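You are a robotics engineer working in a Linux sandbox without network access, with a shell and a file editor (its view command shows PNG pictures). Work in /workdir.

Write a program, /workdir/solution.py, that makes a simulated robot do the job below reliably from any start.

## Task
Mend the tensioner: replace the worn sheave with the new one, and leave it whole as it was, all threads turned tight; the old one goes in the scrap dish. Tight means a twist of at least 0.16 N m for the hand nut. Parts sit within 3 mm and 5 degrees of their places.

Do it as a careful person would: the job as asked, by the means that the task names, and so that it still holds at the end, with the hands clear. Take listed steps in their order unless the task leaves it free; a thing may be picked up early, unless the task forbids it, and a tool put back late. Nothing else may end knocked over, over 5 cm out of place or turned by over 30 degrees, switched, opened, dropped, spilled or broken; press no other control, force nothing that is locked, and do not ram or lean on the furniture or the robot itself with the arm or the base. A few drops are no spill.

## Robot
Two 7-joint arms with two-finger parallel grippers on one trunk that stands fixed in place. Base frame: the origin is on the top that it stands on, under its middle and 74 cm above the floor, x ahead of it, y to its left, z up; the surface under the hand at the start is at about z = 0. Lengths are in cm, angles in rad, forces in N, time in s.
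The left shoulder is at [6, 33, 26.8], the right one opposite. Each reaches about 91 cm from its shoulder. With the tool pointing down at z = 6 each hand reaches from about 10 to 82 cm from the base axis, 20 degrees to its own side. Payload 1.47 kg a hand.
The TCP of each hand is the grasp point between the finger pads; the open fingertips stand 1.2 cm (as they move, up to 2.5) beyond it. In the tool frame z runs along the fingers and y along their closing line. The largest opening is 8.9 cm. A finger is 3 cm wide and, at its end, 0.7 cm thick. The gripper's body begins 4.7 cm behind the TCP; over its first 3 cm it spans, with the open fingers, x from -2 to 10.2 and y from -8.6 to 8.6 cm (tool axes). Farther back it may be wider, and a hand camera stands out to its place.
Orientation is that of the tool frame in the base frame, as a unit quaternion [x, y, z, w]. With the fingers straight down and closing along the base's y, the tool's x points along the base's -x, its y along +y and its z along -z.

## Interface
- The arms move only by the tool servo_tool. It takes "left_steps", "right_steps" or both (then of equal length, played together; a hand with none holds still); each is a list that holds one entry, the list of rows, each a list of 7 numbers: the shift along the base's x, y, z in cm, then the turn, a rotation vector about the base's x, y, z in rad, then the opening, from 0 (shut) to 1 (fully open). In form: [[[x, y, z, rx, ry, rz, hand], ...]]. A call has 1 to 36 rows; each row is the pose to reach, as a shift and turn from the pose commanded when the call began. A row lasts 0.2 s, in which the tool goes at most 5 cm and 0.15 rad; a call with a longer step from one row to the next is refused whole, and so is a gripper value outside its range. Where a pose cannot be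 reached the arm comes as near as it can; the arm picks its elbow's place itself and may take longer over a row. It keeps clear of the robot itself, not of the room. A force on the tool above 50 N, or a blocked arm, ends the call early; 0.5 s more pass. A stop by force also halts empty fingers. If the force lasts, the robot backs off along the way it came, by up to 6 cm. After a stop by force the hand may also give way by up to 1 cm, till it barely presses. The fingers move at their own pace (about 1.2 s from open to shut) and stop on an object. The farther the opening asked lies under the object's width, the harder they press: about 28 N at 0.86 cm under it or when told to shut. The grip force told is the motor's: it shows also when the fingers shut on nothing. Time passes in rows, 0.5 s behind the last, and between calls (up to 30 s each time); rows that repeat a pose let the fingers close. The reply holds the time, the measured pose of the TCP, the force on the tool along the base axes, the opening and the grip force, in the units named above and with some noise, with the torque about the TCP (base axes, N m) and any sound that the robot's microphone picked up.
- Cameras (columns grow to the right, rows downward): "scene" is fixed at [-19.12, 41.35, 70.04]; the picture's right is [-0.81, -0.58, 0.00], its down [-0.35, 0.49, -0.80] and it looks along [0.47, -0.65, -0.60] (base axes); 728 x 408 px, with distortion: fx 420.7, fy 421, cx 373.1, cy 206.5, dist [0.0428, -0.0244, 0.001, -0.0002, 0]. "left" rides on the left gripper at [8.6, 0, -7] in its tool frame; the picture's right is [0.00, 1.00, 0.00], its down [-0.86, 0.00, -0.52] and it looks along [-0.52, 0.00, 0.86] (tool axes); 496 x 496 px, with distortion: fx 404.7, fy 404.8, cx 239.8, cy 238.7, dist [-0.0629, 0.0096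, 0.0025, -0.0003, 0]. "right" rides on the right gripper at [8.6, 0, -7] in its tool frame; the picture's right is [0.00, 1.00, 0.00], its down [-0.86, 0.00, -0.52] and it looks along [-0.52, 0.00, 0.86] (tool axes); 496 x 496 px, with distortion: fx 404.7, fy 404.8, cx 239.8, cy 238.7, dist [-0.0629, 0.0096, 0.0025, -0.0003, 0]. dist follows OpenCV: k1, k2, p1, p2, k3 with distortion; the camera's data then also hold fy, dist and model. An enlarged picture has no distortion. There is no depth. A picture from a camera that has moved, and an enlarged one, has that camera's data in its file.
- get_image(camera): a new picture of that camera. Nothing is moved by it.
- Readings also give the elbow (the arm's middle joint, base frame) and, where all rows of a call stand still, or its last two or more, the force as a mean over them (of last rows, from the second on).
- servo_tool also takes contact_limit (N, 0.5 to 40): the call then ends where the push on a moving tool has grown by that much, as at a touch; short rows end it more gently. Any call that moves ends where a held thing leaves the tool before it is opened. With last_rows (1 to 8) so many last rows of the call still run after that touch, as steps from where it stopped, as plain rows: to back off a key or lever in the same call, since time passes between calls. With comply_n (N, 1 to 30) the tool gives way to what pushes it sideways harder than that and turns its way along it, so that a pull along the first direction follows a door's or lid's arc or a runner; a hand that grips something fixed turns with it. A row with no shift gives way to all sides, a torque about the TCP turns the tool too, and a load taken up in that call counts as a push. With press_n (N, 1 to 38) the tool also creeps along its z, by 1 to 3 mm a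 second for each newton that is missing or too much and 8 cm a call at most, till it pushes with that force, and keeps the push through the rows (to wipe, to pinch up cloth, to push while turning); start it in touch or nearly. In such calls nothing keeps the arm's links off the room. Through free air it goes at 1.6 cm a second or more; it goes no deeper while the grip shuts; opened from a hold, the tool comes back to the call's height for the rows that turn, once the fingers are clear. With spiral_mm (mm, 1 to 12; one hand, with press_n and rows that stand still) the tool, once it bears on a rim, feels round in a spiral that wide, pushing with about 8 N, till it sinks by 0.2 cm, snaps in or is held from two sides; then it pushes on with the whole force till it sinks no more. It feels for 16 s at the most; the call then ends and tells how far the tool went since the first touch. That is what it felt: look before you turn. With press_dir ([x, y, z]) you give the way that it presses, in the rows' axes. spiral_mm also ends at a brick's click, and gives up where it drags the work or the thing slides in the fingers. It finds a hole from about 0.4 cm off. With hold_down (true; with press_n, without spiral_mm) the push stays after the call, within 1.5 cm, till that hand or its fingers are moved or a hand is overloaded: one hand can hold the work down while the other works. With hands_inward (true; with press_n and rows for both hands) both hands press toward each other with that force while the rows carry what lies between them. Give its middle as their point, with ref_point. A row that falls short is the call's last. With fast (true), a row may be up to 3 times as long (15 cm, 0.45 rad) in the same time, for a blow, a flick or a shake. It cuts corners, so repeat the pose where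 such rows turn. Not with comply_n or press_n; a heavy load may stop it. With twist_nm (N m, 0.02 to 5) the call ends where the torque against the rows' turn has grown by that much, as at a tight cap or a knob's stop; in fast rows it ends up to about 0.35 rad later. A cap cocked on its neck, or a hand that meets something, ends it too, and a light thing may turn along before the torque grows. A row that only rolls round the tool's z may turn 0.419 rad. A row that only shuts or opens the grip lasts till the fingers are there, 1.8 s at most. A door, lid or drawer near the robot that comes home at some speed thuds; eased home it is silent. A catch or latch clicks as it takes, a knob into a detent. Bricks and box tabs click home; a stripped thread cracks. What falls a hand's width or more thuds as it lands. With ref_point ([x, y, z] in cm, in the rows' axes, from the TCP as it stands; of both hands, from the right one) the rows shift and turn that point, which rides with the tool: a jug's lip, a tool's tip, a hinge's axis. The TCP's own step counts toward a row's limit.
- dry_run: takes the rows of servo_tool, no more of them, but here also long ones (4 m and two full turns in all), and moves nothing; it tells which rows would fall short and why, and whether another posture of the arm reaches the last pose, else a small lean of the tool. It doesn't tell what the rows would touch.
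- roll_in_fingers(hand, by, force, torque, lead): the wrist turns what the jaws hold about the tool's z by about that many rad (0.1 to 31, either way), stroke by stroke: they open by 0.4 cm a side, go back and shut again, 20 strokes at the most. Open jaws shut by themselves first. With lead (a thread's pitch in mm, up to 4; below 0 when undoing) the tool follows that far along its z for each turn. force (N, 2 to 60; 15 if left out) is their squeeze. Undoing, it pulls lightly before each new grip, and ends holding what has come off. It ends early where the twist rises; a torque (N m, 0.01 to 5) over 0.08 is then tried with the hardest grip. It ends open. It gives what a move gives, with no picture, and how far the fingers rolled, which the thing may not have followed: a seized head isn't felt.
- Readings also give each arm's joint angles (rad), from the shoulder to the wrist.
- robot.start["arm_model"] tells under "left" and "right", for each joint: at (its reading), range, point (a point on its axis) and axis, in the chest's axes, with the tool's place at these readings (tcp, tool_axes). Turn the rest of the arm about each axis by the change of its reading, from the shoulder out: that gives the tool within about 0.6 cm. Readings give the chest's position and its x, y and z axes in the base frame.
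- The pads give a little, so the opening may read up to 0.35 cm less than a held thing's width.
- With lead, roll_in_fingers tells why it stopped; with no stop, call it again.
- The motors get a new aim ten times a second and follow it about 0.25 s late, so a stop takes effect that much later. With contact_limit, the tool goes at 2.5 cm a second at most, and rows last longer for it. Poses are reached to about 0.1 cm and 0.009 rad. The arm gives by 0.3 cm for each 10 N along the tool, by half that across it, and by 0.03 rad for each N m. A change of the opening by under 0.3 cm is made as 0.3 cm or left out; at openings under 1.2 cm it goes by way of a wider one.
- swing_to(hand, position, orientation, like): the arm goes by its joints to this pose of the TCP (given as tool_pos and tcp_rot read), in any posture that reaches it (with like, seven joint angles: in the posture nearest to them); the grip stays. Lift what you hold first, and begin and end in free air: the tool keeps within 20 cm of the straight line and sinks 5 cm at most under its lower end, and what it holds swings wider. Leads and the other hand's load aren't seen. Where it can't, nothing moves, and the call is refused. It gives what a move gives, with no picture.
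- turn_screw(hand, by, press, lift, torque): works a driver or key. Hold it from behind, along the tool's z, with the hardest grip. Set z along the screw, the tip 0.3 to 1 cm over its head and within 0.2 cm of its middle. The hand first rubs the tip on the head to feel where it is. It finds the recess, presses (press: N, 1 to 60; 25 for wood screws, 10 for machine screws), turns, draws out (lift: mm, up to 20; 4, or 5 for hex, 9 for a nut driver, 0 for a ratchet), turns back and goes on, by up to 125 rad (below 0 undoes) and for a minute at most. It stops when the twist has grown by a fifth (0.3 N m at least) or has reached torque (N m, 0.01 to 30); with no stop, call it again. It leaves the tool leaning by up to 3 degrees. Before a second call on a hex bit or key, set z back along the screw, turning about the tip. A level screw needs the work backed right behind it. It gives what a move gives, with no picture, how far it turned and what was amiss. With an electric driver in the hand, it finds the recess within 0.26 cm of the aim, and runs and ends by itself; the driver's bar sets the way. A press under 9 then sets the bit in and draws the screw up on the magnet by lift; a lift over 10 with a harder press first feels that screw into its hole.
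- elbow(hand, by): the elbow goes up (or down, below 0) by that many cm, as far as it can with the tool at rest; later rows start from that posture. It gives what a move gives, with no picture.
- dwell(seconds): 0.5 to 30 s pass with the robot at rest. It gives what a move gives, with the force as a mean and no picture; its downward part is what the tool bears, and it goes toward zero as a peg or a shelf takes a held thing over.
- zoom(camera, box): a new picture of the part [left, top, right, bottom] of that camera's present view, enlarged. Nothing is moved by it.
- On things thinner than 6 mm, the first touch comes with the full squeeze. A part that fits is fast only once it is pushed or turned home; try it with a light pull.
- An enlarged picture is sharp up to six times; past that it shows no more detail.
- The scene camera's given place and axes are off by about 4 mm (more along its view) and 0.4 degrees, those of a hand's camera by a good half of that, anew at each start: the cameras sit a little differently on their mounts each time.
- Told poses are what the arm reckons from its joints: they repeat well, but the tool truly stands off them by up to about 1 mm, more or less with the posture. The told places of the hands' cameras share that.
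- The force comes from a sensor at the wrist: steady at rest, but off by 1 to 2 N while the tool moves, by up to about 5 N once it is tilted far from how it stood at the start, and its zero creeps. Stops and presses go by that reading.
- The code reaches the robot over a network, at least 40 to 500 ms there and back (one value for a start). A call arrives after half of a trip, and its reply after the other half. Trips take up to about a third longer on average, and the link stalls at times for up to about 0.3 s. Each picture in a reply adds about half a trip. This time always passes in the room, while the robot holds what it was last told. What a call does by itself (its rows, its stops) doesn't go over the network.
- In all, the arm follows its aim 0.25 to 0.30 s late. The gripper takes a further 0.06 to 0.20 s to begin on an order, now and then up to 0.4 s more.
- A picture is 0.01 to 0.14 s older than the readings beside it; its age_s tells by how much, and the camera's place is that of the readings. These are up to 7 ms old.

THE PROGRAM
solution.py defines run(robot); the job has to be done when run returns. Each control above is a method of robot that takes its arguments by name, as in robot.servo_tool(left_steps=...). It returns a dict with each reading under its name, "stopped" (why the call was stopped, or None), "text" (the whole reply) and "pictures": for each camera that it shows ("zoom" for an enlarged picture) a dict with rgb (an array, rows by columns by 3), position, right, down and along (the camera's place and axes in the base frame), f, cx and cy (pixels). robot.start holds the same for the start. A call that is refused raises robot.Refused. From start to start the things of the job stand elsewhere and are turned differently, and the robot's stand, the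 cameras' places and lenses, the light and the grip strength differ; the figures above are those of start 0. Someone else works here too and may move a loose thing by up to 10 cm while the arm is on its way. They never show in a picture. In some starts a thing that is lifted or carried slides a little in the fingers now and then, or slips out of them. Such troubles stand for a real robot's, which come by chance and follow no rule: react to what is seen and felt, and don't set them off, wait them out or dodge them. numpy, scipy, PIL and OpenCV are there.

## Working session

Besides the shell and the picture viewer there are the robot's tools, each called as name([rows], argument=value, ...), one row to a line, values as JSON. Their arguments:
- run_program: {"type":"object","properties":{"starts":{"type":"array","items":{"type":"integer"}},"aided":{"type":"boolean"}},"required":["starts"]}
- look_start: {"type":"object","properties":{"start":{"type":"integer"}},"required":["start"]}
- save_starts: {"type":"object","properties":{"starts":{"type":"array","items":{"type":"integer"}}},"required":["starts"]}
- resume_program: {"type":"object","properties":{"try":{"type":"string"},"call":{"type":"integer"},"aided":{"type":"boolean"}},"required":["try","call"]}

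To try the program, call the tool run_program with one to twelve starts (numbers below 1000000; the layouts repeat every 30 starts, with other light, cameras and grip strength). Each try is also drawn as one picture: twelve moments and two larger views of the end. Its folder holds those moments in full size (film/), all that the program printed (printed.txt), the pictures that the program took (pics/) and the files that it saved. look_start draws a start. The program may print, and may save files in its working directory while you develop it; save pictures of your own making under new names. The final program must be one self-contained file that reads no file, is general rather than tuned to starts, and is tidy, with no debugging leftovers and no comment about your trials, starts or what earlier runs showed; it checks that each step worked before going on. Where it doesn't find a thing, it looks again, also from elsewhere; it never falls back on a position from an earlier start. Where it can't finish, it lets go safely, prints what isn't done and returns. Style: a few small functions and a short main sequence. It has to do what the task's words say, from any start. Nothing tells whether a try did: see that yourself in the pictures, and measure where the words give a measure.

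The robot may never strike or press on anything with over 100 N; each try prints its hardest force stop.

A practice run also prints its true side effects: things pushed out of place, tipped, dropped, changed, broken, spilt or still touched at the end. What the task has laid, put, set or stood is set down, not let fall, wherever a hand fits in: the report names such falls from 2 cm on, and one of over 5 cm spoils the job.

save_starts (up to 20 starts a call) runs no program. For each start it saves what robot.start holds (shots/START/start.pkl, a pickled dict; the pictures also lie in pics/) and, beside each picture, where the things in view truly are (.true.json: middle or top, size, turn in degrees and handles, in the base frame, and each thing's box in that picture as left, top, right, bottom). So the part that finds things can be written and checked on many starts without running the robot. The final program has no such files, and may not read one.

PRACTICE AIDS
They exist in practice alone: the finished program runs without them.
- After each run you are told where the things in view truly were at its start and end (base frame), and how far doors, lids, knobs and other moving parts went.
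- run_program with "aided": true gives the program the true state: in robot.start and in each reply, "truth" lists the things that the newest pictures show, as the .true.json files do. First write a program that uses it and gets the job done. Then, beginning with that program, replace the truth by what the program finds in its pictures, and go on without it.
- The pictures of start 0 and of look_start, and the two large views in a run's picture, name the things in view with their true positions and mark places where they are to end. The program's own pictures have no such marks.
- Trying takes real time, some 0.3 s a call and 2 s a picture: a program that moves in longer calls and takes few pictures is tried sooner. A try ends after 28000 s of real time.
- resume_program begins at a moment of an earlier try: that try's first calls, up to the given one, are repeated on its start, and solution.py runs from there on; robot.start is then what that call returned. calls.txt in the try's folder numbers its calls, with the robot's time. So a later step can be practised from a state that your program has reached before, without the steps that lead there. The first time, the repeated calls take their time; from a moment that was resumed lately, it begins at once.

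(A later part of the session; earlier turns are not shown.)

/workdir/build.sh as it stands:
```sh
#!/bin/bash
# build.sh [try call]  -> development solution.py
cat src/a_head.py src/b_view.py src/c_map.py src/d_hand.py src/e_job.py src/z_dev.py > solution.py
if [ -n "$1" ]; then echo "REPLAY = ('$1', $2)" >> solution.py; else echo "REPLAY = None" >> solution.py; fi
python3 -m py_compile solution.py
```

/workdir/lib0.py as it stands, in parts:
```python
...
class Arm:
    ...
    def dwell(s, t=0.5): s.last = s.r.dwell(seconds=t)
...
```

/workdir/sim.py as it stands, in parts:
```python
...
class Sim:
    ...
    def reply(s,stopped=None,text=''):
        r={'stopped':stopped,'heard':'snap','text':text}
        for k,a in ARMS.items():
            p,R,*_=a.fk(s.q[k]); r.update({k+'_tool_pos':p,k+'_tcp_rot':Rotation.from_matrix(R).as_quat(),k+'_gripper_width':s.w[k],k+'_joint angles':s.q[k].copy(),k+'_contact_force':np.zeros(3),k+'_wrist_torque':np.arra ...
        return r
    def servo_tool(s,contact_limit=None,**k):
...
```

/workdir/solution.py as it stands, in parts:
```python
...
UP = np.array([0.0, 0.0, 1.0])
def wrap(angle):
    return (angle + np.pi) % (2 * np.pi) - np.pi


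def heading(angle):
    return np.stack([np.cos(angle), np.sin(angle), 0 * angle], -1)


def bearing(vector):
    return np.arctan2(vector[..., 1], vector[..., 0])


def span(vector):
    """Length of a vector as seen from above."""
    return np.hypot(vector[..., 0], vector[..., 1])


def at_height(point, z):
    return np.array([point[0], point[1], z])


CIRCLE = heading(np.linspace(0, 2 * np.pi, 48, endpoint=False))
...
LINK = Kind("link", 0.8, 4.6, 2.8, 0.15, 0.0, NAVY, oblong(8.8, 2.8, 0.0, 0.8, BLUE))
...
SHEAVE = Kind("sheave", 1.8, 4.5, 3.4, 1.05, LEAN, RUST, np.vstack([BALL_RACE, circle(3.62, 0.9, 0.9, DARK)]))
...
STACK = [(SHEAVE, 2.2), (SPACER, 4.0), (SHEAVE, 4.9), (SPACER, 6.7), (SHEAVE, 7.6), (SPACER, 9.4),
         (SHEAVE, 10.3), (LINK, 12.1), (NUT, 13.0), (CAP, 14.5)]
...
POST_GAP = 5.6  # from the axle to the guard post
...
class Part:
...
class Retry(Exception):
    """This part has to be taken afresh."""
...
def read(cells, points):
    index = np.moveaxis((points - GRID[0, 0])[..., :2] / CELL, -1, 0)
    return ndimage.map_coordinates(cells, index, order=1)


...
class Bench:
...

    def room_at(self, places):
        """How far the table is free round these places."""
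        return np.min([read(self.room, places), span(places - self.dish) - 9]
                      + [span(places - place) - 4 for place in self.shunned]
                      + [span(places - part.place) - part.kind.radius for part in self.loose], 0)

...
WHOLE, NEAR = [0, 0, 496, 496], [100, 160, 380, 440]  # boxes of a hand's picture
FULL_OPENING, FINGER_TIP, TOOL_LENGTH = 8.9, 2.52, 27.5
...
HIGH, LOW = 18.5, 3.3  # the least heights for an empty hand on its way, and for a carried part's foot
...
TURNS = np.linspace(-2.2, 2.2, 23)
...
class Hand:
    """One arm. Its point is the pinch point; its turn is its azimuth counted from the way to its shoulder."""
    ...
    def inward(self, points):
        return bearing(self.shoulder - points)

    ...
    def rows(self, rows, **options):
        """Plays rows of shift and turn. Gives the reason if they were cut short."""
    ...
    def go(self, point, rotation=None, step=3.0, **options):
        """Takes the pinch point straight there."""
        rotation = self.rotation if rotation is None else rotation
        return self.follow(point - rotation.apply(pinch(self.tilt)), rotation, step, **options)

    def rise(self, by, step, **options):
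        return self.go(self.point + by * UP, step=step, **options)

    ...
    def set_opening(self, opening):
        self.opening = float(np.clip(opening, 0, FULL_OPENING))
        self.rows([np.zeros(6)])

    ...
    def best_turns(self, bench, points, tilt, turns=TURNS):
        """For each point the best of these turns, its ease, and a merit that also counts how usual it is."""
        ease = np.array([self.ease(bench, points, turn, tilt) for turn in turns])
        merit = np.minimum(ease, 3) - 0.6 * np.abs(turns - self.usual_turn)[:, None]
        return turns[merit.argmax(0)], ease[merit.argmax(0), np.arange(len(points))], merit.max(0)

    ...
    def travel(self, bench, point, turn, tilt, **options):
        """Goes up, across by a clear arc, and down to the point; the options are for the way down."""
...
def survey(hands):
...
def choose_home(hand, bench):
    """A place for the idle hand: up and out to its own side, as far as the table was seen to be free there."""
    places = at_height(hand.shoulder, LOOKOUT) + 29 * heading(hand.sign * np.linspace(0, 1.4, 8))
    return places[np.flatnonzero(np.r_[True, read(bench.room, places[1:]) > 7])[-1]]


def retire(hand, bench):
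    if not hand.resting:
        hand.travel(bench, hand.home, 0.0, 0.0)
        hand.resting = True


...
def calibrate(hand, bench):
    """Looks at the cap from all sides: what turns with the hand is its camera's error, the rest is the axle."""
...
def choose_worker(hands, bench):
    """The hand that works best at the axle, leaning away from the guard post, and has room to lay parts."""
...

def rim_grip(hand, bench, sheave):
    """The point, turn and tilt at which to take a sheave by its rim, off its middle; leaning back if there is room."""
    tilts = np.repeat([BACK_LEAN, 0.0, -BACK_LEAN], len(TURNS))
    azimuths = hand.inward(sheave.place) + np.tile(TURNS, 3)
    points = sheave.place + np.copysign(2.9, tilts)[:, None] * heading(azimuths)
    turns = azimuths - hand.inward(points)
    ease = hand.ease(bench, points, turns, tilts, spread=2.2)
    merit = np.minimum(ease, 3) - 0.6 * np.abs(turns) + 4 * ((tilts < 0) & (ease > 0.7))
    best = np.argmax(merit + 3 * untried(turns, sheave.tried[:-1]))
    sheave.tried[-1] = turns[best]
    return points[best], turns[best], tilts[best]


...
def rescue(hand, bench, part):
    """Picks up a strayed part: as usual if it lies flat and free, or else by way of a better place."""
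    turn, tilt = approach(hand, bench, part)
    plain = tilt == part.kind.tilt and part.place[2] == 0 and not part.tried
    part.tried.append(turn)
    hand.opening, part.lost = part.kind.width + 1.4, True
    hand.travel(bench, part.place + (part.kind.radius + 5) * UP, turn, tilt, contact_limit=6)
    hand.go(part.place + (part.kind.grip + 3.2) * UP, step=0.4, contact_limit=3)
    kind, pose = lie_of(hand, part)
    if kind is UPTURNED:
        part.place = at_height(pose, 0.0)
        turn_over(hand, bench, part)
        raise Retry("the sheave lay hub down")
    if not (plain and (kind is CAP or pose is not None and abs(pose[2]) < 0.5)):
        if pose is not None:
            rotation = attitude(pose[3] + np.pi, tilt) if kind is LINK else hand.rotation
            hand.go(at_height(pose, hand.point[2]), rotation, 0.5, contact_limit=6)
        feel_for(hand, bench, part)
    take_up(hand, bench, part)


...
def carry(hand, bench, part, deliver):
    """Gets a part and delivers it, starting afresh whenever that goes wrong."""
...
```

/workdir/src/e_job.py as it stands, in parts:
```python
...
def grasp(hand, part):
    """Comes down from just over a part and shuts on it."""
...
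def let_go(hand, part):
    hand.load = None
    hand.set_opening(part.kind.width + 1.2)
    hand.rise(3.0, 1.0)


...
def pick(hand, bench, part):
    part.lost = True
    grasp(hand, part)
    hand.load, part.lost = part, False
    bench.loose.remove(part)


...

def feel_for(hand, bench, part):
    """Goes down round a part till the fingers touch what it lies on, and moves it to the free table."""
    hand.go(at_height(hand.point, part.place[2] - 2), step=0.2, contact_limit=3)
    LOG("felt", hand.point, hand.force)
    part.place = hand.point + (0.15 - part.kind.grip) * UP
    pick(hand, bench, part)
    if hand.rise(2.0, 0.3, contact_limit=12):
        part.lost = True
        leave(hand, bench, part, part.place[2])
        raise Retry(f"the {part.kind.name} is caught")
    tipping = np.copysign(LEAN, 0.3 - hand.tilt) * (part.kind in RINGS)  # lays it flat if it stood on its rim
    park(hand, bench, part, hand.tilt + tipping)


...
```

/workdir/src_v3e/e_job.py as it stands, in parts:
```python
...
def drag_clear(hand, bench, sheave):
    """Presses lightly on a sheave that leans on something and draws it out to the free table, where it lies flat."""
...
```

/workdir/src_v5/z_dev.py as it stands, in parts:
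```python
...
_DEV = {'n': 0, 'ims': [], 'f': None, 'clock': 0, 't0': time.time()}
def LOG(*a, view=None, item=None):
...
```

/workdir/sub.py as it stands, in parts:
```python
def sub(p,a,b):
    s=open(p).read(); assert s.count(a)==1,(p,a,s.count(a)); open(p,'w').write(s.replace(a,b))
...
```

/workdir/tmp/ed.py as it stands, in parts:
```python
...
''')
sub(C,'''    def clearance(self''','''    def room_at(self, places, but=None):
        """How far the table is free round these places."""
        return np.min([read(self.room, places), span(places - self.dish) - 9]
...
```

```bash
cd /workdir && cat sub.py && cat > ed50.py <<'EOF'
from sub import *
sub(C, '''    def room_at(self, places):
        """How far the table is free round these places."""''', '''    def room_at(self, places, but=None):
        """How far the table is free round these places, leaving this one part out of account."""''')
sub(C, '''part.kind.radius for part in self.loose], 0)''', '''part.kind.radius for part in self.loose - {but}], 0)''')
sub(E, '''def rim_grip(hand, bench, sheave):''', '''def drag_clear(hand, bench, part):
    """Draws a part that the fingers can't get round toward the free table, with their shut tips on its top."""
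    room = sum(bench.room_at(hand.point + reach * CIRCLE, part) for reach in (3, 6))
    hand.set_opening(0.0)
    hand.go(at_height(hand.point, 0.0), step=0.2, contact_limit=3)
    LOG("drag touch", hand.point, hand.force)
    hand.rise(-0.15, 0.15)
    LOG("drag press", hand.point, hand.force)
    hand.go(hand.point + 4 * CIRCLE[room.argmax()], step=0.5, contact_limit=12)
    LOG("dragged", hand.point, hand.force, hand.reply["stopped"])
    raise Retry(f"the {part.kind.name} had to be drawn clear")


def rim_grip(hand, bench, sheave):''')
sub(E, '''            hand.go(at_height(pose, hand.point[2]), rotation, 0.5, contact_limit=6)
''', '''            hand.go(at_height(pose, hand.point[2]), rotation, 0.5, contact_limit=6)
            if len(part.tried) % 3 == 0 and part.place[2] == 0:
                drag_clear(hand, bench, part)
''')
EOF
PYTHONPATH=. python3 ed50.py && cat > x15.py <<'EOF'

# ---- fault injection: lets a part fall against or onto a neighbour on the table
def _things(hand):
    out = {}
    for cam, box in (('scene', [0, 0, 728, 408]), (hand.side, WHOLE)):
        t = hand.robot.zoom(camera=cam, box=box).get('truth') or []
        for x in (t['things'] if isinstance(t, dict) else t):
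            if 'centre' in x: out[x['name'] + str(x['centre'])] = x
    return list(out.values())
def _tell(hand, near):
    for t in _things(hand):
        if span(np.array(t['centre']) - near) < 11 and t['centre'][2] < 5:
            print('   TRUTH', t['name'], t['centre'], 'tilt', t.get('tilt'), 'yaw', t.get('yaw'), file=_DEV['f'], flush=True)
def _dropper(other, gap, then, rng):
    state = {'done': False}
    def deliver(hand, bench, part):
        if state['done']:
            return then(hand, bench, part)
        state['done'] = True
        half = 1.4 if part.kind is LINK else part.kind.radius
        if other == 'dish': centre, radius, top = bench.dish, 8.0, 3.0
        elif other.kind is LINK: centre, radius, top = other.place, 1.4, 0.8
        else: centre, radius, top = other.place, other.kind.radius, other.kind.height
        ways = CIRCLE if other == 'dish' or other.kind is not LINK else heading(other.yaw + np.array([1, -1]) * np.pi / 2)
        best = None
        for way in ways:
            place = centre + way * (radius + half + gap)
            turns = wrap(bearing(way) + np.array([1, -1]) * np.pi / 2 - hand.inward(place)) if part.kind is LINK else TURNS
            turns = turns[np.abs(turns) < 2.3]
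            if not len(turns): continue
            t, ease, merit = hand.best_turns(bench, place[None] + (top + hand.grip + 0.5) * UP, hand.tilt, turns)
            m = min(ease[0], 2) + 0.2 * min(read(bench.room, (place + 4 * way)[None])[0], 7) + 0.3 * rng.random()
            if best is None or m > best[0]: best = (m, place, t[0])
        _, place, turn = best
        hand.travel(bench, place + (hand.grip + max(LOW, top + 1)) * UP, turn, hand.tilt)
        hand.go(place + (hand.grip + top + 0.1) * UP, step=0.3, contact_limit=4)
        LOG('INJECT', part.kind.name, 'by', other if other == 'dish' else other.kind.name, 'gap', gap, place)
        hand.reply = hand.robot.servo_tool(**{f"{hand.side}_steps": [[[0, 0, 0, 0, 0, 0, (part.kind.width + 0.6) / FULL_OPENING]]]})
        hand.robot.dwell(seconds=1.5)
        _tell(hand, place)
        hand.rows([np.zeros(6)] * 5)
        LOG('still held?')
        return then(hand, bench, part)
    return deliver
def _run(robot):
    seed = int(abs(sum(robot.start['left_tool_pos'])) * 1000)
    rng = np.random.default_rng(seed)
    hands = [Hand(robot, "left"), Hand(robot, "right")]
    hands[0].other, hands[1].other = hands[::-1]
    bench = survey(hands)
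    spare = Part(SHEAVE, bench.spare)
    bench.loose.add(spare)
    for hand in hands:
        hand.home = choose_home(hand, bench)
        if hand.sign * np.sin(bench.post) > 0.9:
            hand.twist, hand.leeway = -0.3 * hand.sign, 0.25
    hand = choose_worker(hands, bench)
    retire(hand.other, bench)
    calibrate(hand, bench)
    P = {}
    for kind, z in list(reversed(STACK))[:5]:
        seat = at_height(bench.axle, z) + (kind is LINK) * POST_GAP / 2 * heading(bench.post)
        P[kind.name] = Part(kind, seat, seat, mounted=True)
        carry(hand, bench, P[kind.name], park)
    P['dish'] = 'dish'
    for a, b, gap in PLANS[int(rng.integers(len(PLANS))) if PICK is None else PICK(bench)]:
        if _DEV['clock'] > LIMIT: break
        t0 = _DEV['clock']
        try:
            carry(hand, bench, P[a], _dropper(P[b], gap, park, rng))
            LOG('DONE', a, b, gap, 'in', _DEV['clock'] - t0)
        except Stuck as e:
            LOG('STUCK', a, b, gap, str(e))
            _tell(hand, P[a].place)
            for h in hands: h.load = None
            P[a].lost = True
    for h in hands: retire(h, bench)
EOF
cat > x15a.py <<'EOF'
LIMIT, PICK = 1400, None
PLANS = [[('link', 'cap', 0.1), ('link', 'sheave', 0.1), ('link', 'nut', 0.1), ('spacer', 'link', 0.1), ('nut', 'sheave', 0.1), ('cap', 'nut', 0.1)]]
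EOF
./build.sh && cat x15.py x15a.py >> solution.py && python3 -m py_compile solution.py
```

```text
def sub(p,a,b):
    s=open(p).read(); assert s.count(a)==1,(p,a,s.count(a)); open(p,'w').write(s.replace(a,b))
A,B,C,D,E=['src/'+x for x in ('a_head.py','b_view.py','c_map.py','d_hand.py','e_job.py')]
```

run_program(starts=[13,6], aided=true)

```text
start 13: the program ran to its end; ended at 2283 s after 1683 calls; force stops 0; side effects: none; picture: runs/048_start13/film.png
truly, at the start (base frame, cm): line sheave middle [28.0, -10.0, 3.1], turned -90.0 degrees; new sheave middle [36.0, 19.6, 0.9], turned 6.0 degrees; line sheave middle [28.0, -10.0, 8.5], turned -90.0 degrees; line sheave middle [28.0, -10.0, 11.2], turned -90.0 degrees; guard link middle [30.8, -10.0, 12.4], turned -90.0 degrees; hand nut middle [28.0, -10.0, 13.7], turned -90.0 degrees; thread cap middle [28.0, -10.0, 15.3], turned -90.0 degrees; worn sheave middle [28.0, -10.0, 5.8], turned -90.0 degrees; scrap dish inside top [29.0, -45.0, 0.4], turned -90.0 degrees; leaflet middle [56.1, -13.4, 13.3], turned -109.0 degrees
truly, at the end (base frame, cm): line sheave middle [28.0, -10.0, 3.1], turned -90.0 degrees; new sheave middle [36.0, 19.6, 0.9], turned 6.0 degrees; line sheave middle [28.0, -10.0, 8.5], turned -90.0 degrees; brass spacer middle [43.5, 34.6, 0.5], turned 20.0 degrees; line sheave middle [41.9, 9.0, 0.9], turned -38.0 degrees; guard link middle [32.8, 7.9, 0.4], turned -45.0 degrees; hand nut middle [47.9, 27.1, 0.7], turned 146.0 degrees; thread cap middle [34.7, 5.8, 0.8], turned -72.0 degrees; worn sheave middle [28.0, -10.0, 5.8], turned -90.0 degrees; scrap dish inside top [29.0, -45.0, 0.4], turned -90.0 degrees
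Trying again: the link isn't where it was.
Trying again: the link slipped out of the fingers.
Trying again: the fingers missed the link.
Trying again: the fingers missed the link.
Trying again: the link had to be drawn clear.
Trying again: the fingers missed the link.
Trying again: the fingers missed the link.
Trying again: the link had to be drawn clear.
Trying again: the fingers missed the link.
Trying again: the fingers missed the link.
Trying again: the link had to be drawn clear.
Trying again: the fingers missed the link.
Trying again: the fingers missed the link.
Trying again: the link had to be drawn clear.
Trying again: the fingers missed the link.
Trying again: the fingers missed the link.
Trying again: the link had to be drawn clear.
Trying again: the fingers missed the link.
Trying again: the fingers missed the link.
Trying again: the link had to be drawn clear.
Trying again: the fingers missed the link.
Trying again: the fingers missed the link.
Trying again: the link had to be drawn clear.
Trying again: the fingers missed the link.
Trying again: the fingers missed the link.
Trying again: the link had to be drawn clear.
Trying again: the fingers missed the link.
Trying again: the fingers missed the link.

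start 6: the program ran to its end; ended at 1525 s after 1014 calls; force stops 0; side effects: none; picture: runs/048_start6/film.png
truly, at the start (base frame, cm): line sheave middle [23.0, -10.0, 3.1], turned -90.0 degrees; new sheave middle [26.2, 15.3, 0.9], turned -123.0 degrees; line sheave middle [23.0, -10.0, 8.5], turned -90.0 degrees; line sheave middle [23.0, -10.0, 11.2], turned -90.0 degrees; guard link middle [25.8, -10.0, 12.4], turned -90.0 degrees; hand nut middle [23.0, -10.0, 13.7], turned -90.0 degrees; thread cap middle [23.0, -10.0, 15.3], turned -90.0 degrees; worn sheave middle [23.0, -10.0, 5.8], turned -90.0 degrees; scrap dish inside top [24.0, -45.0, 0.4], turned -90.0 degrees; leaflet middle [51.1, -2.4, 13.3], turned -91.0 degrees; scrap dish middle [24.0, -45.0, 1.5], turned -90.0 degrees
truly, at the end (base frame, cm): line sheave middle [23.0, -10.0, 3.1], turned -90.0 degrees; new sheave middle [26.2, 15.3, 0.9], turned -123.0 degrees; line sheave middle [23.0, -10.0, 8.5], turned -90.0 degrees; brass spacer middle [34.5, -58.5, 0.5], turned 172.0 degrees; line sheave middle [40.5, -48.0, 0.9], turned -167.0 degrees; guard link middle [29.3, 6.2, 0.4], turned 8.0 degrees; hand nut middle [52.5, -51.0, 0.7], turned 13.0 degrees; thread cap middle [26.8, 6.0, 0.8], turned -82.0 degrees; worn sheave middle [23.0, -10.0, 5.8], turned -90.0 degrees; scrap dish inside top [24.0, -45.0, 0.4], turned -90.0 degrees
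Trying again: the link slipped out of the fingers.
Trying again: the fingers missed the link.
Trying again: the fingers missed the link.
Trying again: the link had to be drawn clear.
Trying again: the fingers missed the link.
Trying again: the fingers missed the link.
Trying again: the link had to be drawn clear.
Trying again: the fingers missed the link.
Trying again: the fingers missed the link.
Trying again: the link had to be drawn clear.
Trying again: the fingers missed the link.
Trying again: the fingers missed the link.
Trying again: the link had to be drawn clear.
Trying again: the fingers missed the link.
```

```bash
cd /workdir && grep -n -v -E "travel|measure|stroke|suits|spot " runs/048_start6/log.txt | sed -n '/INJECT/,$p' | cut -c1-200 | head -120
```

```text
68:[243 436s 1409r] INJECT link by cap gap 0.1 [29.26  6.29  0.  ]
69:   TRUTH new sheave [26.2, 15.3, 0.9] tilt 0 yaw -123.0
70:   TRUTH guard link [29.3, 6.2, 0.4] tilt 0 yaw 8.0
71:   TRUTH thread cap [27.0, 6.0, 0.8] tilt 0 yaw -83.0
72:[248 442s 1421r] RETRY the link slipped out of the fingers [29.26  6.26  1.96]
74:[290 492s 1561r] find link 12.1 [28.  -9.5  0. ] 0.0
75:[290 492s 1562r] find link 11.2 [ 28.  -10.5   0. ] 0.0
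76:[290 492s 1562r] find link 0.0 [29.  6.  0.] 0.29
78:[290 492s 1562r] approach [-1.85 -2.48 -0.45 -1.51 -2.48  0.   -1.71 -2.48  0.62 -5.64  0.66  0.9 ]
83:[302 518s 1623r] grasp [-0.04 -0.05  1.3 ] [-0.2  0.   0.8] stopped in row 11 (right hand): the force on the tool changed by as mu
84:[302 518s 1623r] shut 4.47 [-0.04 -0.05  1.3 ] [-0.2  0.   0.8]
85:[304 520s 1629r] RETRY the fingers missed the link [29.03  6.05  4.45]
87:[347 570s 1722r] find link 12.1 [ 27.  -13.5   0. ] 0.0
88:[347 570s 1722r] find link 11.2 [27.  -6.5  0. ] 0.0
89:[347 570s 1723r] find link 0.0 [29.  6.  0.] 0.29
91:[347 570s 1723r] approach [-1.85 -2.48 -0.45 -1.52 -2.48  0.   -1.71 -2.48  0.62 -5.7   0.66  0.9 ]
95:[358 596s 1766r] felt [29.18  6.08  1.48] [-0.7 -0.1  0.7]
96:[359 597s 1768r] grasp [ 0.01 -0.02 -0.04] [-0.4 -0.2  0.2] None
97:[360 598s 1771r] shut 1.65 [ 0.   -0.02 -0.05] [-0.3 -0.1  0. ]
98:[362 601s 1775r] RETRY the fingers missed the link [29.11  6.07  4.59]
100:[405 652s 1900r] find link 12.1 [ 28.  -11.5   0. ] 0.0
101:[405 652s 1900r] find link 11.2 [ 27.5 -10.5   0. ] 0.0
102:[405 652s 1901r] find link 0.0 [29.5  6.   0. ] 0.29
104:[405 652s 1901r] approach [-1.84 -2.46 -0.45 -1.69 -2.46  0.   -1.71 -2.46  0.62 -5.08  0.68  0.9 ]
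108:[418 680s 1979r] drag touch [29.3   6.04  0.73] [-0.2 -0.2  0.1]
109:[419 681s 1982r] drag press [29.32  6.06  0.72] [-0.5 -0.8  2.4]
110:[420 684s 1992r] dragged [32.73  4.07  0.58] [-0.4 -0.2 -0.2] None
111:[420 684s 1992r] RETRY the link had to be drawn clear [32.73  4.07  0.58]
113:[463 735s 2109r] find link 12.1 [ 27.5 -10.5   0. ] 0.0
114:[463 735s 2109r] find link 11.2 [27.  -9.5  0. ] 0.0
115:[463 735s 2109r] find link 0.0 [29.  6.  0.] 0.29
117:[463 735s 2110r] approach [-1.85 -2.48 -0.45 -1.51 -2.48  0.   -1.71 -2.48  0.62 -5.66  0.66  0.9 ]
121:[474 761s 2149r] felt [29.27  6.01  1.5 ] [-0.3  0.1  0.3]
122:[475 762s 2151r] grasp [-0.04 -0.04 -0.05] [-0.4  0.1  0. ] None
123:[476 763s 2153r] shut 1.57 [-0.05 -0.04 -0.05] [-0.4  0.1 -0.1]
124:[478 766s 2156r] RETRY the fingers missed the link [29.17  5.95  4.65]
126:[521 816s 2247r] find link 12.1 [28.  -9.5  0. ] 0.0
127:[521 816s 2247r] find link 11.2 [ 27.5 -11.5   0. ] 0.0
128:[521 816s 2248r] find link 0.0 [29.5  6.   0. ] 0.29
130:[521 816s 2248r] approach [-1.84 -2.46 -0.45 -1.69 -2.46  0.   -1.71 -2.46  0.62 -5.09  0.68  0.9 ]
134:[532 842s 2283r] felt [29.33  6.05  1.5 ] [-0.5 -0.1  0.4]
135:[533 843s 2286r] grasp [-0.04 -0.03 -0.05] [-0.6 -0.2 -0.2] None
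136:[534 844s 2288r] shut 1.57 [-0.02 -0.01  0.04] [-0.7 -0.1 -0.1]
137:[536 847s 2295r] RETRY the fingers missed the link [29.3   6.03  4.6 ]
139:[579 898s 2423r] find link 12.1 [27.5 -8.5  0. ] 0.0
140:[579 898s 2423r] find link 11.2 [27.5 -9.5  0. ] 0.0
141:[579 898s 2424r] find link 0.0 [29.  6.  0.] 0.29
143:[579 898s 2424r] approach [-1.85 -2.48 -0.45 -1.51 -2.48  0.   -1.71 -2.48  0.62 -5.65  0.66  0.9 ]
147:[591 925s 2489r] drag touch [29.32  6.16  0.74] [-1.6 -1.2  4.8]
148:[592 926s 2492r] drag press [29.33  6.16  0.73] [-0.5 -0.4  2.5]
149:[593 929s 2499r] dragged [32.72  4.05  0.56] [-0.5  0.   0. ] None
150:[593 929s 2499r] RETRY the link had to be drawn clear [32.72  4.05  0.56]
152:[636 980s 2618r] find link 12.1 [ 28. -11.   0.] 0.0
153:[636 980s 2618r] find link 11.2 [ 28. -12.   0.] 0.0
154:[636 980s 2619r] find link 0.0 [29.5  6.   0. ] 0.29
156:[636 980s 2619r] approach [-1.84 -2.47 -0.45 -1.69 -2.47  0.   -1.71 -2.47  0.62 -5.18  0.67  0.9 ]
160:[648 1007s 2656r] felt [29.26  6.06  1.47] [-0.4 -0.2  0.8]
161:[649 1007s 2657r] grasp [ 0.    0.   -0.03] [-0.5  0.1  0. ] None
162:[650 1009s 2659r] shut 1.59 [ 0.02 -0.02  0.06] [-0.8 -0.1  0. ]
163:[652 1011s 2662r] RETRY the fingers missed the link [29.23  6.03  4.6 ]
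165:[695 1062s 2761r] find link 12.1 [ 28.  -10.5   0. ] 0.0
166:[695 1062s 2762r] find link 11.2 [ 27.5 -10.5   0. ] 0.0
167:[695 1062s 2762r] find link 0.0 [29.  6.  0.] 0.29
169:[695 1062s 2762r] approach [-1.85 -2.48 -0.45 -1.51 -2.48  0.   -1.71 -2.48  0.62 -5.64  0.66  0.9 ]
173:[706 1088s 2812r] felt [29.19  6.12  1.44] [-0.5 -0.3  0.8]
174:[707 1089s 2814r] grasp [ 0.   -0.01 -0.04] [-0.5  0.4  0.2] None
175:[708 1090s 2816r] shut 1.65 [0.   0.01 0.06] [-0.6  0.3  0. ]
176:[710 1093s 2822r] RETRY the fingers missed the link [29.21  6.08  4.62]
178:[753 1144s 2926r] find link 12.1 [27.5 -9.5  0. ] 0.0
179:[753 1144s 2926r] find link 11.2 [28.  -9.5  0. ] 0.0
180:[753 1144s 2927r] find link 0.0 [29.5  6.   0. ] 0.29
182:[753 1144s 2927r] approach [-1.84 -2.46 -0.45 -1.69 -2.46  0.   -1.71 -2.46  0.62 -5.1   0.68  0.9 ]
186:[765 1171s 2983r] drag touch [29.2   6.04  0.75] [-0.4  0.8  0.1]
187:[766 1172s 2986r] drag press [29.21  6.02  0.75] [-0.7  1.8  2.1]
188:[767 1174s 2990r] dragged [30.96  5.06  0.72] [-0.3  0.9  3.2] stopped in row 6 (right hand): the force on the tool changed by as muc
189:[767 1174s 2990r] RETRY the link had to be drawn clear [30.96  5.06  0.72]
191:[810 1226s 3084r] find link 12.1 [ 28.  -11.5   0. ] 0.0
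192:[810 1226s 3084r] find link 11.2 [ 28. -11.   0.] 0.0
193:[810 1226s 3085r] find link 0.0 [29.  6.  0.] 0.29
195:[810 1226s 3085r] approach [-1.85 -2.48 -0.45 -1.51 -2.48  0.   -1.71 -2.48  0.62 -5.66  0.66  0.9 ]
199:[822 1252s 3124r] felt [29.27  6.08  1.48] [-0.3  0.3  1.5]
200:[823 1253s 3126r] grasp [-0.03 -0.03 -0.03] [-0.5  0.7  0.1] None
201:[824 1254s 3128r] shut 1.59 [-0.03 -0.03  0.02] [-0.4  0.7  0.2]
202:[826 1257s 3132r] RETRY the fingers missed the link [29.18  6.06  4.61]
204:[869 1308s 3208r] find link 12.1 [ 26.5 -11.5   0. ] 0.0
205:[869 1308s 3208r] find link 11.2 [ 27.5 -12.    0. ] 0.0
206:[869 1308s 3209r] find link 0.0 [29.  6.  0.] 0.29
208:[869 1308s 3209r] approach [-1.85 -2.48 -0.45 -1.52 -2.48  0.   -1.71 -2.48  0.62 -5.67  0.66  0.9 ]
212:[880 1333s 3249r] felt [29.21  6.09  1.48] [-0.8  0.3  0.4]
213:[881 1334s 3252r] grasp [ 0.02 -0.03 -0.02] [-0.6  0.6 -0.3] None
214:[882 1335s 3255r] shut 1.65 [ 0.01 -0.03 -0.01] [-0.5  0.7 -0.3]
215:[884 1338s 3261r] RETRY the fingers missed the link [29.22  6.1   4.71]
217:[927 1389s 3365r] find link 12.1 [27.5 -9.   0. ] 0.0
218:[927 1389s 3366r] find link 11.2 [ 28.  -10.5   0. ] 0.0
219:[927 1389s 3366r] find link 0.0 [29.  6.  0.] 0.29
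221:[927 1389s 3366r] approach [-1.85 -2.48 -0.45 -1.52 -2.48  0.   -1.71 -2.48  0.62 -5.68  0.66  0.9 ]
225:[939 1417s 3435r] drag touch [29.31  6.11  0.75] [-0.4  0.8 -0.1]
226:[940 1418s 3438r] drag press [29.31  6.12  0.74] [-0.8  0.4  2.3]
227:[941 1420s 3445r] dragged [32.75  4.07  0.56] [-0.4  0.9 -0.3] None
228:[941 1420s 3445r] RETRY the link had to be drawn clear [32.75  4.07  0.56]
230:[984 1472s 3579r] find link 12.1 [28. -9.  0.] 0.0
231:[984 1472s 3579r] find link 11.2 [ 27.  -13.5   0. ] 0.0
232:[984 1472s 3579r] find link 0.0 [29.5  6.   0. ] 0.29
234:[984 1472s 3579r] approach [-1.84 -2.46 -0.45 -1.69 -2.46  0.   -1.71 -2.46  0.62 -5.12  0.68  0.9 ]
238:[996 1498s 3642r] felt [29.26  6.06  1.47] [-0.3  0.9  1.4]
239:[997 1499s 3645r] grasp [-0.03 -0.03 -0.03] [-0.5  0.8  0.1] None
240:[998 1500s 3648r] shut 1.59 [-0.01 -0.02  0.04] [-0.4  1.  -0.2]
241:[1000 1503s 3654r] RETRY the fingers missed the link [29.22  6.08  4.67]
242:[1000 1503s 3654r] STUCK link cap 0.1 the link can't be brought to its place
243:   TRUTH new sheave [26.2, 15.3, 0.9] tilt 0 yaw -123.0
244:   TRUTH guard link [29.3, 6.2, 0.4] tilt 0 yaw 8.0
245:   TRUTH thread cap [26.8, 6.0, 0.8] tilt 0 yaw -82.0
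```

```bash
cd /workdir && grep -n -B14 -A8 "isn't where" runs/048_start13/log.txt | cut -c1-220 | head -60; grep -E "DONE|STUCK|INJECT|TRUTH|drag" runs/048_start13/log.txt | cut -c1-160 | head -60
```

```text
52-[183 297s 966r] spot sheave [42.  9.  0.] 1.1 1.54 1.54
53-[183 297s 966r] travel left [42.    9.    4.38] 1.1 0.62 [18 18 18 18 16  7  4  4  4  4] [ 0.8  -0.16  0.41  2.44 -0.8   0.54  1.45]
54-[187 308s 1006r] laid [ 0.02 -0.05 -0.  ] [ 0.6 -0.7  0.2] 3.4 stopped in row 25 (left hand): the force on the tool changed by as muc
55-[189 310s 1015r] travel left [ 28.01 -10.01  12.05] 0.7 0.62 [29 29 29 29 18 18 18 18 18 18 18] [ 0.54  0.14  0.26  2.45 -1.13  0.71  2.25]
56-[193 317s 1042r] measure spacer [ 27.98 -10.02   9.31   0.  ] 0.78 off [-0.02 -0.   -0.09]
57-[194 320s 1048r] grasp [0.03 0.02 0.05] [ 0.3 -0.1  0. ] None
58-[195 321s 1057r] shut 2.2 [-0.02  0.03  0.04] [1.3 1.5 0. ]
59-[196 326s 1080r] lifted [ 27.94 -10.06  16.19] [ 0.5 -0.1  0. ] 2.2
60-[196 326s 1080r] spot spacer [43.5 34.5  0. ] 1.5 1.11 1.11
61-[196 326s 1080r] travel left [43.5  34.5   3.49] 1.5 0.62 [17 17 17 14 14 11  5  3  3  3  3  3  3  3  3  3  3  3  3  3  3  3  3  3] [ 0.72 -0.14  0.49  2.44 -0.81  0.52  1.48]
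62-[202 341s 1146r] laid [ 0.03 -0.02 -0.05] [ 0.3 -0.7  0.5] 2.2 stopped in row 25 (left hand): the force on the tool changed by as muc
63-[204 343s 1153r] suits left [55.52 30.02  0.  ] 2.99 -117.52
64-[204 343s 1153r] travel left [55.52 30.02  3.35] 0.69 0.0 [18 18 18 18 20 20 22 22 22] [ 0.27  0.14 -0.02  2.47 -0.82  0.88  2.44]
65-[208 351s 1177r] measure link [55.54 27.92  0.03  0.6 ] 0.0 off [ 0.02 -2.1   0.03]
66:[208 351s 1177r] RETRY the link isn't where it was [55.5  29.96  3.32]
67-[209 353s 1180r] travel left [55.5 30.  42.5] 0.0 0.0 [22 22 22 26 30 36 42] [ 0.18  0.32 -0.13  2.13  0.06  0.69  0.65]
68-[247 395s 1280r] find link 9.4 [ 33.5 -10.    0. ] 0.0
69-[247 395s 1280r] find link 8.5 [27. -5.  0.] 0.0
70-[247 395s 1281r] find link 0.0 [58.5 23.   0. ] 0.26
71-[247 395s 1281r] suits left [58.5 23.   0. ] 2.88 -84.95
72-[247 395s 1281r] approach [-4.82  0.94 -0.45  2.85  0.94  0.   -5.22  0.94  0.62 -2.78  0.94  0.9 ]
73-[247 395s 1281r] travel left [58.5 23.   9.6] 0.94 0.0 [43 38 33 31 31 30 29 29] [ 0.1   0.17 -0.05  1.18  0.01  1.78 -0.01]
74-[254 414s 1323r] measure link [58.96 22.55  0.07  0.76] 1.0 off [ 0.46 -0.45  0.07]
[265 431s 1372r] INJECT link by cap gap 0.1 [32.87  7.65  0.  ]
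   TRUTH line sheave [41.9, 9.0, 0.9] tilt 0 yaw -38.0
   TRUTH guard link [32.9, 7.8, 0.4] tilt 0 yaw -45.0
   TRUTH thread cap [34.5, 6.0, 0.8] tilt 0 yaw -70.0
[430 643s 1867r] drag touch [32.89  7.71  0.78] [-0.6  0.   1.8]
[431 644s 1869r] drag press [32.89  7.7   0.77] [-0.6  0.4  2.8]
[432 646s 1878r] dragged [29.49  9.73  0.6 ] [ 0.  -0.3 -0.1] None
[591 852s 2309r] drag touch [32.93  7.8   0.79] [ 0.3 -0.3  0. ]
[592 853s 2311r] drag press [32.93  7.79  0.78] [-0.2  0.3  2.8]
[593 855s 2316r] dragged [29.41  9.72  0.6 ] [ 0.4 -0.4 -0.1] None
[754 1068s 2783r] drag touch [32.9   7.75  0.76] [0.3 0.  0.5]
[755 1069s 2785r] drag press [32.9   7.75  0.75] [-0.7  0.7  3.2]
[756 1071s 2791r] dragged [29.44  9.7   0.62] [ 0.   0.  -0.3] None
[915 1279s 3173r] drag touch [32.94  7.69  0.79] [ 0.3  0.4 -0.4]
[916 1280s 3174r] drag press [32.96  7.66  0.77] [-0.3  0.8  2.3]
[917 1282s 3179r] dragged [29.48  9.74  0.63] [ 0.1  0.3 -0.6] None
[917 1282s 3179r] STUCK link cap 0.1 the link can't be brought to its place
   TRUTH line sheave [41.9, 9.0, 0.9] tilt 0 yaw -38.0
   TRUTH guard link [32.9, 7.8, 0.4] tilt 0 yaw -45.0
   TRUTH thread cap [34.7, 5.8, 0.8] tilt 0 yaw -71.0
[1078 1493s 3651r] drag touch [32.84  7.66  0.76] [0.  0.  0.1]
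[1079 1494s 3654r] drag press [32.84  7.68  0.75] [ 0.3 -1.2  2.1]
[1080 1496s 3660r] dragged [29.34  9.76  0.63] [ 0.1  0.1 -0.2] None
[1239 1701s 4102r] drag touch [32.94  7.79  0.76] [0.  0.1 0.3]
[1240 1702s 4104r] drag press [32.94  7.78  0.75] [-0.8  0.7  2.9]
[1241 1704s 4110r] dragged [29.39  9.87  0.57] [ 0.5 -0.1  0. ] None
[1402 1916s 4621r] drag touch [32.9   7.79  0.77] [0.5 0.2 0.5]
[1403 1917s 4623r] drag press [32.9   7.78  0.76] [-0.1  0.8  2.6]
[1404 1919s 4631r] dragged [29.42  9.81  0.6 ] [0.9 0.1 0.2] None
[1565 2131s 5216r] drag touch [32.87  7.78  0.77] [ 0.5  0.3 -0.1]
[1566 2131s 5219r] drag press [32.87  7.78  0.76] [-0.3  0.6  3. ]
[1567 2134s 5226r] dragged [29.35  9.8   0.63] [ 0.8  0.3 -0.1] None
[1675 2273s 5545r] STUCK link sheave 0.1 the link can't be brought to its place
   TRUTH line sheave [41.9, 9.0, 0.9] tilt 0 yaw -38.0
   TRUTH guard link [32.8, 7.9, 0.4] tilt 0 yaw -45.0
   TRUTH thread cap [34.7, 5.8, 0.8] tilt 0 yaw -72.0
```

```bash
cd /workdir && cp src_v5/e_job.py src/e_job.py && cat > ed51.py <<'EOF'
from sub import *
sub(E, '''def feel_for(hand, bench, part):
    """Goes down round a part till the fingers touch what it lies on, and moves it to the free table."""
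    hand.go(at_height(hand.point, part.place[2] - 2), step=0.2, contact_limit=3)
    LOG("felt", hand.point, hand.force)
    part.place = hand.point + (0.15 - part.kind.grip) * UP
    pick(hand, bench, part)
''', '''def touch_down(hand, part):
    """Goes down round a part till the fingers touch what it lies on."""
    hand.go(at_height(hand.point, part.place[2] - 2), step=0.2, contact_limit=3)
    LOG("felt", hand.point, hand.force)
    part.place = hand.point + (0.15 - part.kind.grip) * UP


def draw_clear(hand, bench, link):
    """Takes a link that lies against something by one end, then the other, and draws it toward the free table."""
    ways = heading(hand.azimuth + np.linspace(0, 2 * np.pi, 24, endpoint=False))
    room = sum(bench.room_at(hand.point + reach * ways, link) for reach in (3, 6))
    end = 4 * ways[12 * ((room[0] < room[12]) == (len(link.tried) % 3 == 2))]
    hand.go(hand.point + end, step=0.5, contact_limit=6)
    touch_down(hand, link)
    grasp(hand, link)
    hand.go(hand.point + 4 * ways[room.argmax()], step=0.5, contact_limit=10)
    LOG("drawn", end, hand.point, hand.force, hand.width, hand.reply["stopped"])
    link.place, link.yaw, link.lost = at_height(hand.point - end, 0.0), hand.azimuth, False
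    let_go(hand, link)


def feel_for(hand, bench, part):
    """Takes a part up from whatever it lies on, and moves it to the free table."""
    touch_down(hand, part)
    pick(hand, bench, part)
''')
sub(E, '''            hand.go(at_height(pose, hand.point[2]), rotation, 0.5, contact_limit=6)
        feel_for(hand, bench, part)
''', '''            hand.go(at_height(pose, hand.point[2]), rotation, 0.5, contact_limit=6)
        hemmed_in = kind is LINK and part.place[2] == 0 and len(part.tried) % 3 != 1
        (draw_clear if hemmed_in else feel_for)(hand, bench, part)
''')
EOF
PYTHONPATH=. python3 ed51.py && diff src/c_map.py src_v5/c_map.py; cat > x15a.py <<'EOF'
LIMIT = 1250
PICK = lambda bench: int(bench.axle[0] > 25)
PLANS = [[('link', 'cap', 0.1), ('link', 'sheave', 0.1), ('spacer', 'link', 0.1), ('nut', 'sheave', 0.1), ('cap', 'nut', 0.1), ('link', 'nut', -2.0)],
         [('link', 'nut', 0.1), ('link', 'cap', -1.2), ('cap', 'sheave', 0.1), ('sheave', 'cap', -1.5), ('nut', 'link', -1.0), ('spacer', 'sheave', -2.5)]]
EOF
python3 - <<'EOF'
s=open('/workdir/x15.py').read()
s=s.replace("""            for h in hands: h.load = None
            P[a].lost = True
""","""            return
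""")
open('/workdir/x15.py','w').write(s)
EOF
./build.sh && cat x15.py x15a.py >> solution.py && python3 -m py_compile solution.py
```

```text
116,117c116,117
<     def room_at(self, places, but=None):
<         """How far the table is free round these places, leaving this one part out of account."""
---
>     def room_at(self, places):
>         """How far the table is free round these places."""
120c120
<                       + [span(places - part.place) - part.kind.radius for part in self.loose - {but}], 0)
---
>                       + [span(places - part.place) - part.kind.radius for part in self.loose], 0)
```

run_program(starts=[13,6], aided=true)

```text
start 13: the program ran to its end; ended at 1378 s after 924 calls; force stops 1, the hardest at 50 N; side effects: none; picture: runs/049_start13/film.png
truly, at the start (base frame, cm): line sheave middle [28.0, -10.0, 3.1], turned -90.0 degrees; new sheave middle [36.0, 19.6, 0.9], turned 6.0 degrees; line sheave middle [28.0, -10.0, 8.5], turned -90.0 degrees; line sheave middle [28.0, -10.0, 11.2], turned -90.0 degrees; guard link middle [30.8, -10.0, 12.4], turned -90.0 degrees; hand nut middle [28.0, -10.0, 13.7], turned -90.0 degrees; thread cap middle [28.0, -10.0, 15.3], turned -90.0 degrees; worn sheave middle [28.0, -10.0, 5.8], turned -90.0 degrees; scrap dish inside top [29.0, -45.0, 0.4], turned -90.0 degrees; leaflet middle [56.1, -13.4, 13.3], turned -109.0 degrees
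truly, at the end (base frame, cm): line sheave middle [28.0, -10.0, 3.1], turned -90.0 degrees; new sheave middle [36.0, 19.6, 0.9], turned 6.0 degrees; line sheave middle [28.0, -10.0, 8.5], turned -90.0 degrees; brass spacer middle [48.0, 37.5, 0.5], turned 1.0 degrees; line sheave middle [42.3, 8.8, 0.9], turned -39.0 degrees; guard link middle [57.1, 39.1, 0.4], turned -44.0 degrees; hand nut middle [43.5, 25.4, 0.7], turned 144.0 degrees; thread cap middle [33.0, 5.9, 0.8], turned 56.0 degrees; worn sheave middle [28.0, -10.0, 5.8], turned -90.0 degrees; scrap dish inside top [29.0, -45.0, 0.4], turned -90.0 degrees
Trying again: the link slipped out of the fingers.
Trying again: the fingers missed the link.
Trying again: the link slipped out of the fingers.
Trying again: the link slipped out of the fingers.
Trying again: the cap slipped out of the fingers.
Trying again: the fingers missed the cap.
Trying again: the fingers missed the cap.
Trying again: the fingers missed the cap.
Trying again: the fingers missed the cap.
Trying again: the fingers missed the cap.
Trying again: the cap slipped out of the fingers.
Trying again: the fingers missed the cap.

start 6: the program ran to its end; ended at 1356 s after 856 calls; force stops 0; side effects: none; picture: runs/049_start6/film.png
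truly, at the start (base frame, cm): line sheave middle [23.0, -10.0, 3.1], turned -90.0 degrees; new sheave middle [26.2, 15.3, 0.9], turned -123.0 degrees; line sheave middle [23.0, -10.0, 8.5], turned -90.0 degrees; line sheave middle [23.0, -10.0, 11.2], turned -90.0 degrees; guard link middle [25.8, -10.0, 12.4], turned -90.0 degrees; hand nut middle [23.0, -10.0, 13.7], turned -90.0 degrees; thread cap middle [23.0, -10.0, 15.3], turned -90.0 degrees; worn sheave middle [23.0, -10.0, 5.8], turned -90.0 degrees; scrap dish inside top [24.0, -45.0, 0.4], turned -90.0 degrees; leaflet middle [51.1, -2.4, 13.3], turned -91.0 degrees; scrap dish middle [24.0, -45.0, 1.5], turned -90.0 degrees
truly, at the end (base frame, cm): line sheave middle [23.0, -10.0, 3.1], turned -90.0 degrees; new sheave middle [26.2, 15.3, 0.9], turned -123.0 degrees; line sheave middle [23.0, -10.0, 8.5], turned -90.0 degrees; brass spacer middle [27.1, -63.0, 0.5], turned 36.0 degrees; line sheave middle [40.5, -48.0, 0.9], turned 177.0 degrees; guard link middle [52.5, -40.5, 0.4], turned 144.0 degrees; hand nut middle [51.0, -51.0, 0.7], turned 13.0 degrees; thread cap middle [28.7, 6.1, 0.8], turned -84.0 degrees; worn sheave middle [23.0, -10.0, 5.8], turned -90.0 degrees; scrap dish inside top [24.0, -45.0, 0.4], turned -90.0 degrees
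Trying again: the sheave slipped out of the fingers.
Trying again: the spacer slipped out of the fingers.
Trying again: the link slipped out of the fingers.
Trying again: the fingers missed the link.
Trying again: the link slipped out of the fingers.
Trying again: the fingers missed the link.
Trying again: the spacer slipped out of the fingers.
Trying again: the fingers missed the spacer.
Trying again: the spacer slipped out of the fingers.
```

```bash
cd /workdir; for r in $(ls -d runs/* | tail -2); do echo == $r; grep -E "DONE|STUCK|INJECT|TRUTH|drawn|RETRY|felt|CRASH|Error" $r/log.txt | cut -c1-170; done
```

```text
== runs/049_start13
[215 358s 1188r] INJECT link by nut gap 0.1 [45.15 28.2   0.  ]
   TRUTH brass spacer [48.0, 37.5, 0.5] tilt 0 yaw 1.0
   TRUTH guard link [45.2, 28.1, 0.4] tilt 0 yaw -121.0
   TRUTH hand nut [43.5, 25.4, 0.7] tilt 0 yaw 144.0
[220 364s 1211r] RETRY the link slipped out of the fingers [45.17 28.19  1.51]
[272 429s 1422r] RETRY the fingers missed the link [45.15 28.12  4.28]
[318 493s 1604r] felt [41.74 30.24 -0.06] [-1.  -0.3  1. ]
[321 497s 1619r] drawn [-3.41  2.09 -0.  ] [45.58 31.2   0.09] [-0.3 -0.4 -0.3] 2.8 None
[335 522s 1698r] DONE link nut 0.1 in 183.1
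[340 530s 1723r] RETRY the link slipped out of the fingers [52.32 21.06  6.37]
[394 601s 1915r] RETRY the link slipped out of the fingers [55.53 26.97  3.5 ]
[451 681s 2148r] DONE link cap -1.2 in 158.9
[461 701s 2209r] INJECT cap by sheave gap 0.1 [37.06 11.06  0.  ]
   TRUTH new sheave [36.0, 19.6, 0.9] tilt 0 yaw 6.0
   TRUTH line sheave [42.0, 9.0, 0.9] tilt 0 yaw -37.0
   TRUTH thread cap [37.5, 13.0, 0.8] tilt 90 yaw 73.0
[466 706s 2221r] RETRY the cap slipped out of the fingers [37.1  11.08  2.25]
[518 780s 2399r] RETRY the fingers missed the cap [38.13 12.7   3.91]
[563 847s 2497r] felt [37.64 12.86  0.93] [ 0.1 -0.1  0.3]
[567 853s 2506r] RETRY the fingers missed the cap [37.59 12.84  4.07]
[612 916s 2616r] felt [37.74 13.13  0.94] [-2.2 -0.2  4.3]
[616 922s 2626r] RETRY the fingers missed the cap [37.8  13.12  4.07]
[665 988s 2751r] felt [37.53 12.67  0.91] [ 0.2 -0.3 -0.1]
[669 994s 2763r] RETRY the fingers missed the cap [37.52 12.67  4.06]
[721 1066s 2915r] felt [37.8  12.35  0.93] [ 0.2 -0.1 -0.1]
[725 1072s 2928r] RETRY the fingers missed the cap [37.75 12.37  4.05]
[773 1143s 3059r] felt [38.04 12.55  0.92] [ 0.   0.3 -0.1]
[776 1146s 3067r] RETRY the cap slipped out of the fingers [38.23 12.57  1.58]
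[831 1229s 3197r] RETRY the fingers missed the cap [37.9  13.28  3.9 ]
[878 1293s 3309r] felt [37.52 12.48  0.93] [-0.3  0.4  0.1]
[919 1368s 3503r] DONE cap sheave 0.1 in 687.4
== runs/049_start6
[203 338s 1161r] RETRY the sheave slipped out of the fingers [ 22.95 -10.01  13.16]
[232 404s 1434r] RETRY the spacer slipped out of the fingers [ 40.34 -36.28  21.17]
[288 483s 1654r] felt [ 40.17 -33.75  -0.03] [ 0.1 -0.6  0.6]
[342 589s 2016r] INJECT link by cap gap 0.1 [29.91  7.87  0.  ]
   TRUTH new sheave [26.2, 15.3, 0.9] tilt 0 yaw -123.0
   TRUTH guard link [29.9, 8.0, 0.9] tilt 6 yaw -125.0
   TRUTH thread cap [28.5, 6.0, 0.8] tilt 0 yaw -84.0
[347 595s 2034r] RETRY the link slipped out of the fingers [29.98  7.88  1.9 ]
[401 672s 2238r] felt [30.06  7.7   1.48] [-0.3 -0.5  1.1]
[405 677s 2246r] RETRY the fingers missed the link [30.08  7.7   4.61]
[457 754s 2421r] felt [33.3   5.49 -0.1 ] [-0.6  0.   0.4]
[460 759s 2429r] drawn [ 3.24 -2.34 -0.  ] [36.96  7.04  0.03] [-0.8 -0.5  0.5] 2.84 None
[475 794s 2486r] DONE link cap 0.1 in 236.1
[483 806s 2506r] INJECT link by sheave gap 0.1 [ 45.69 -51.03   0.  ]
   TRUTH line sheave [40.5, -48.0, 0.9] tilt 0 yaw 177.0
   TRUTH guard link [45.7, -51.0, 0.4] tilt 0 yaw 151.0
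   TRUTH hand nut [51.0, -51.0, 0.7] tilt 0 yaw 13.0
[488 812s 2515r] RETRY the link slipped out of the fingers [ 45.66 -51.03   2.03]
[541 886s 2640r] felt [ 45.65 -51.04   0.83] [-0.3  0.6  0.1]
[545 891s 2651r] RETRY the fingers missed the link [ 45.55 -51.04   4.01]
[596 968s 2799r] felt [ 43.72 -54.54   0.22] [-0.3  0.5  0.2]
[599 973s 2814r] drawn [-1.95 -3.49  0.  ] [ 43.76 -58.57   0.36] [-0.4  0.4 -0.1] 2.81 None
[612 999s 2867r] DONE link sheave 0.1 in 205.3
[625 1028s 2943r] RETRY the spacer slipped out of the fingers [ 50.41 -38.95   3.5 ]
[717 1153s 3157r] felt [28.03  7.51 -0.03] [-0.3  0.1  0.5]
[721 1158s 3165r] RETRY the fingers missed the spacer [28.01  7.52  3.13]
[778 1242s 3306r] felt [ 51.72 -40.7    0.77] [-0.3  0.4  0.3]
[786 1254s 3329r] RETRY the spacer slipped out of the fingers [ 42.02 -61.52   3.52]
[849 1345s 3532r] DONE spacer link 0.1 in 346.2
```

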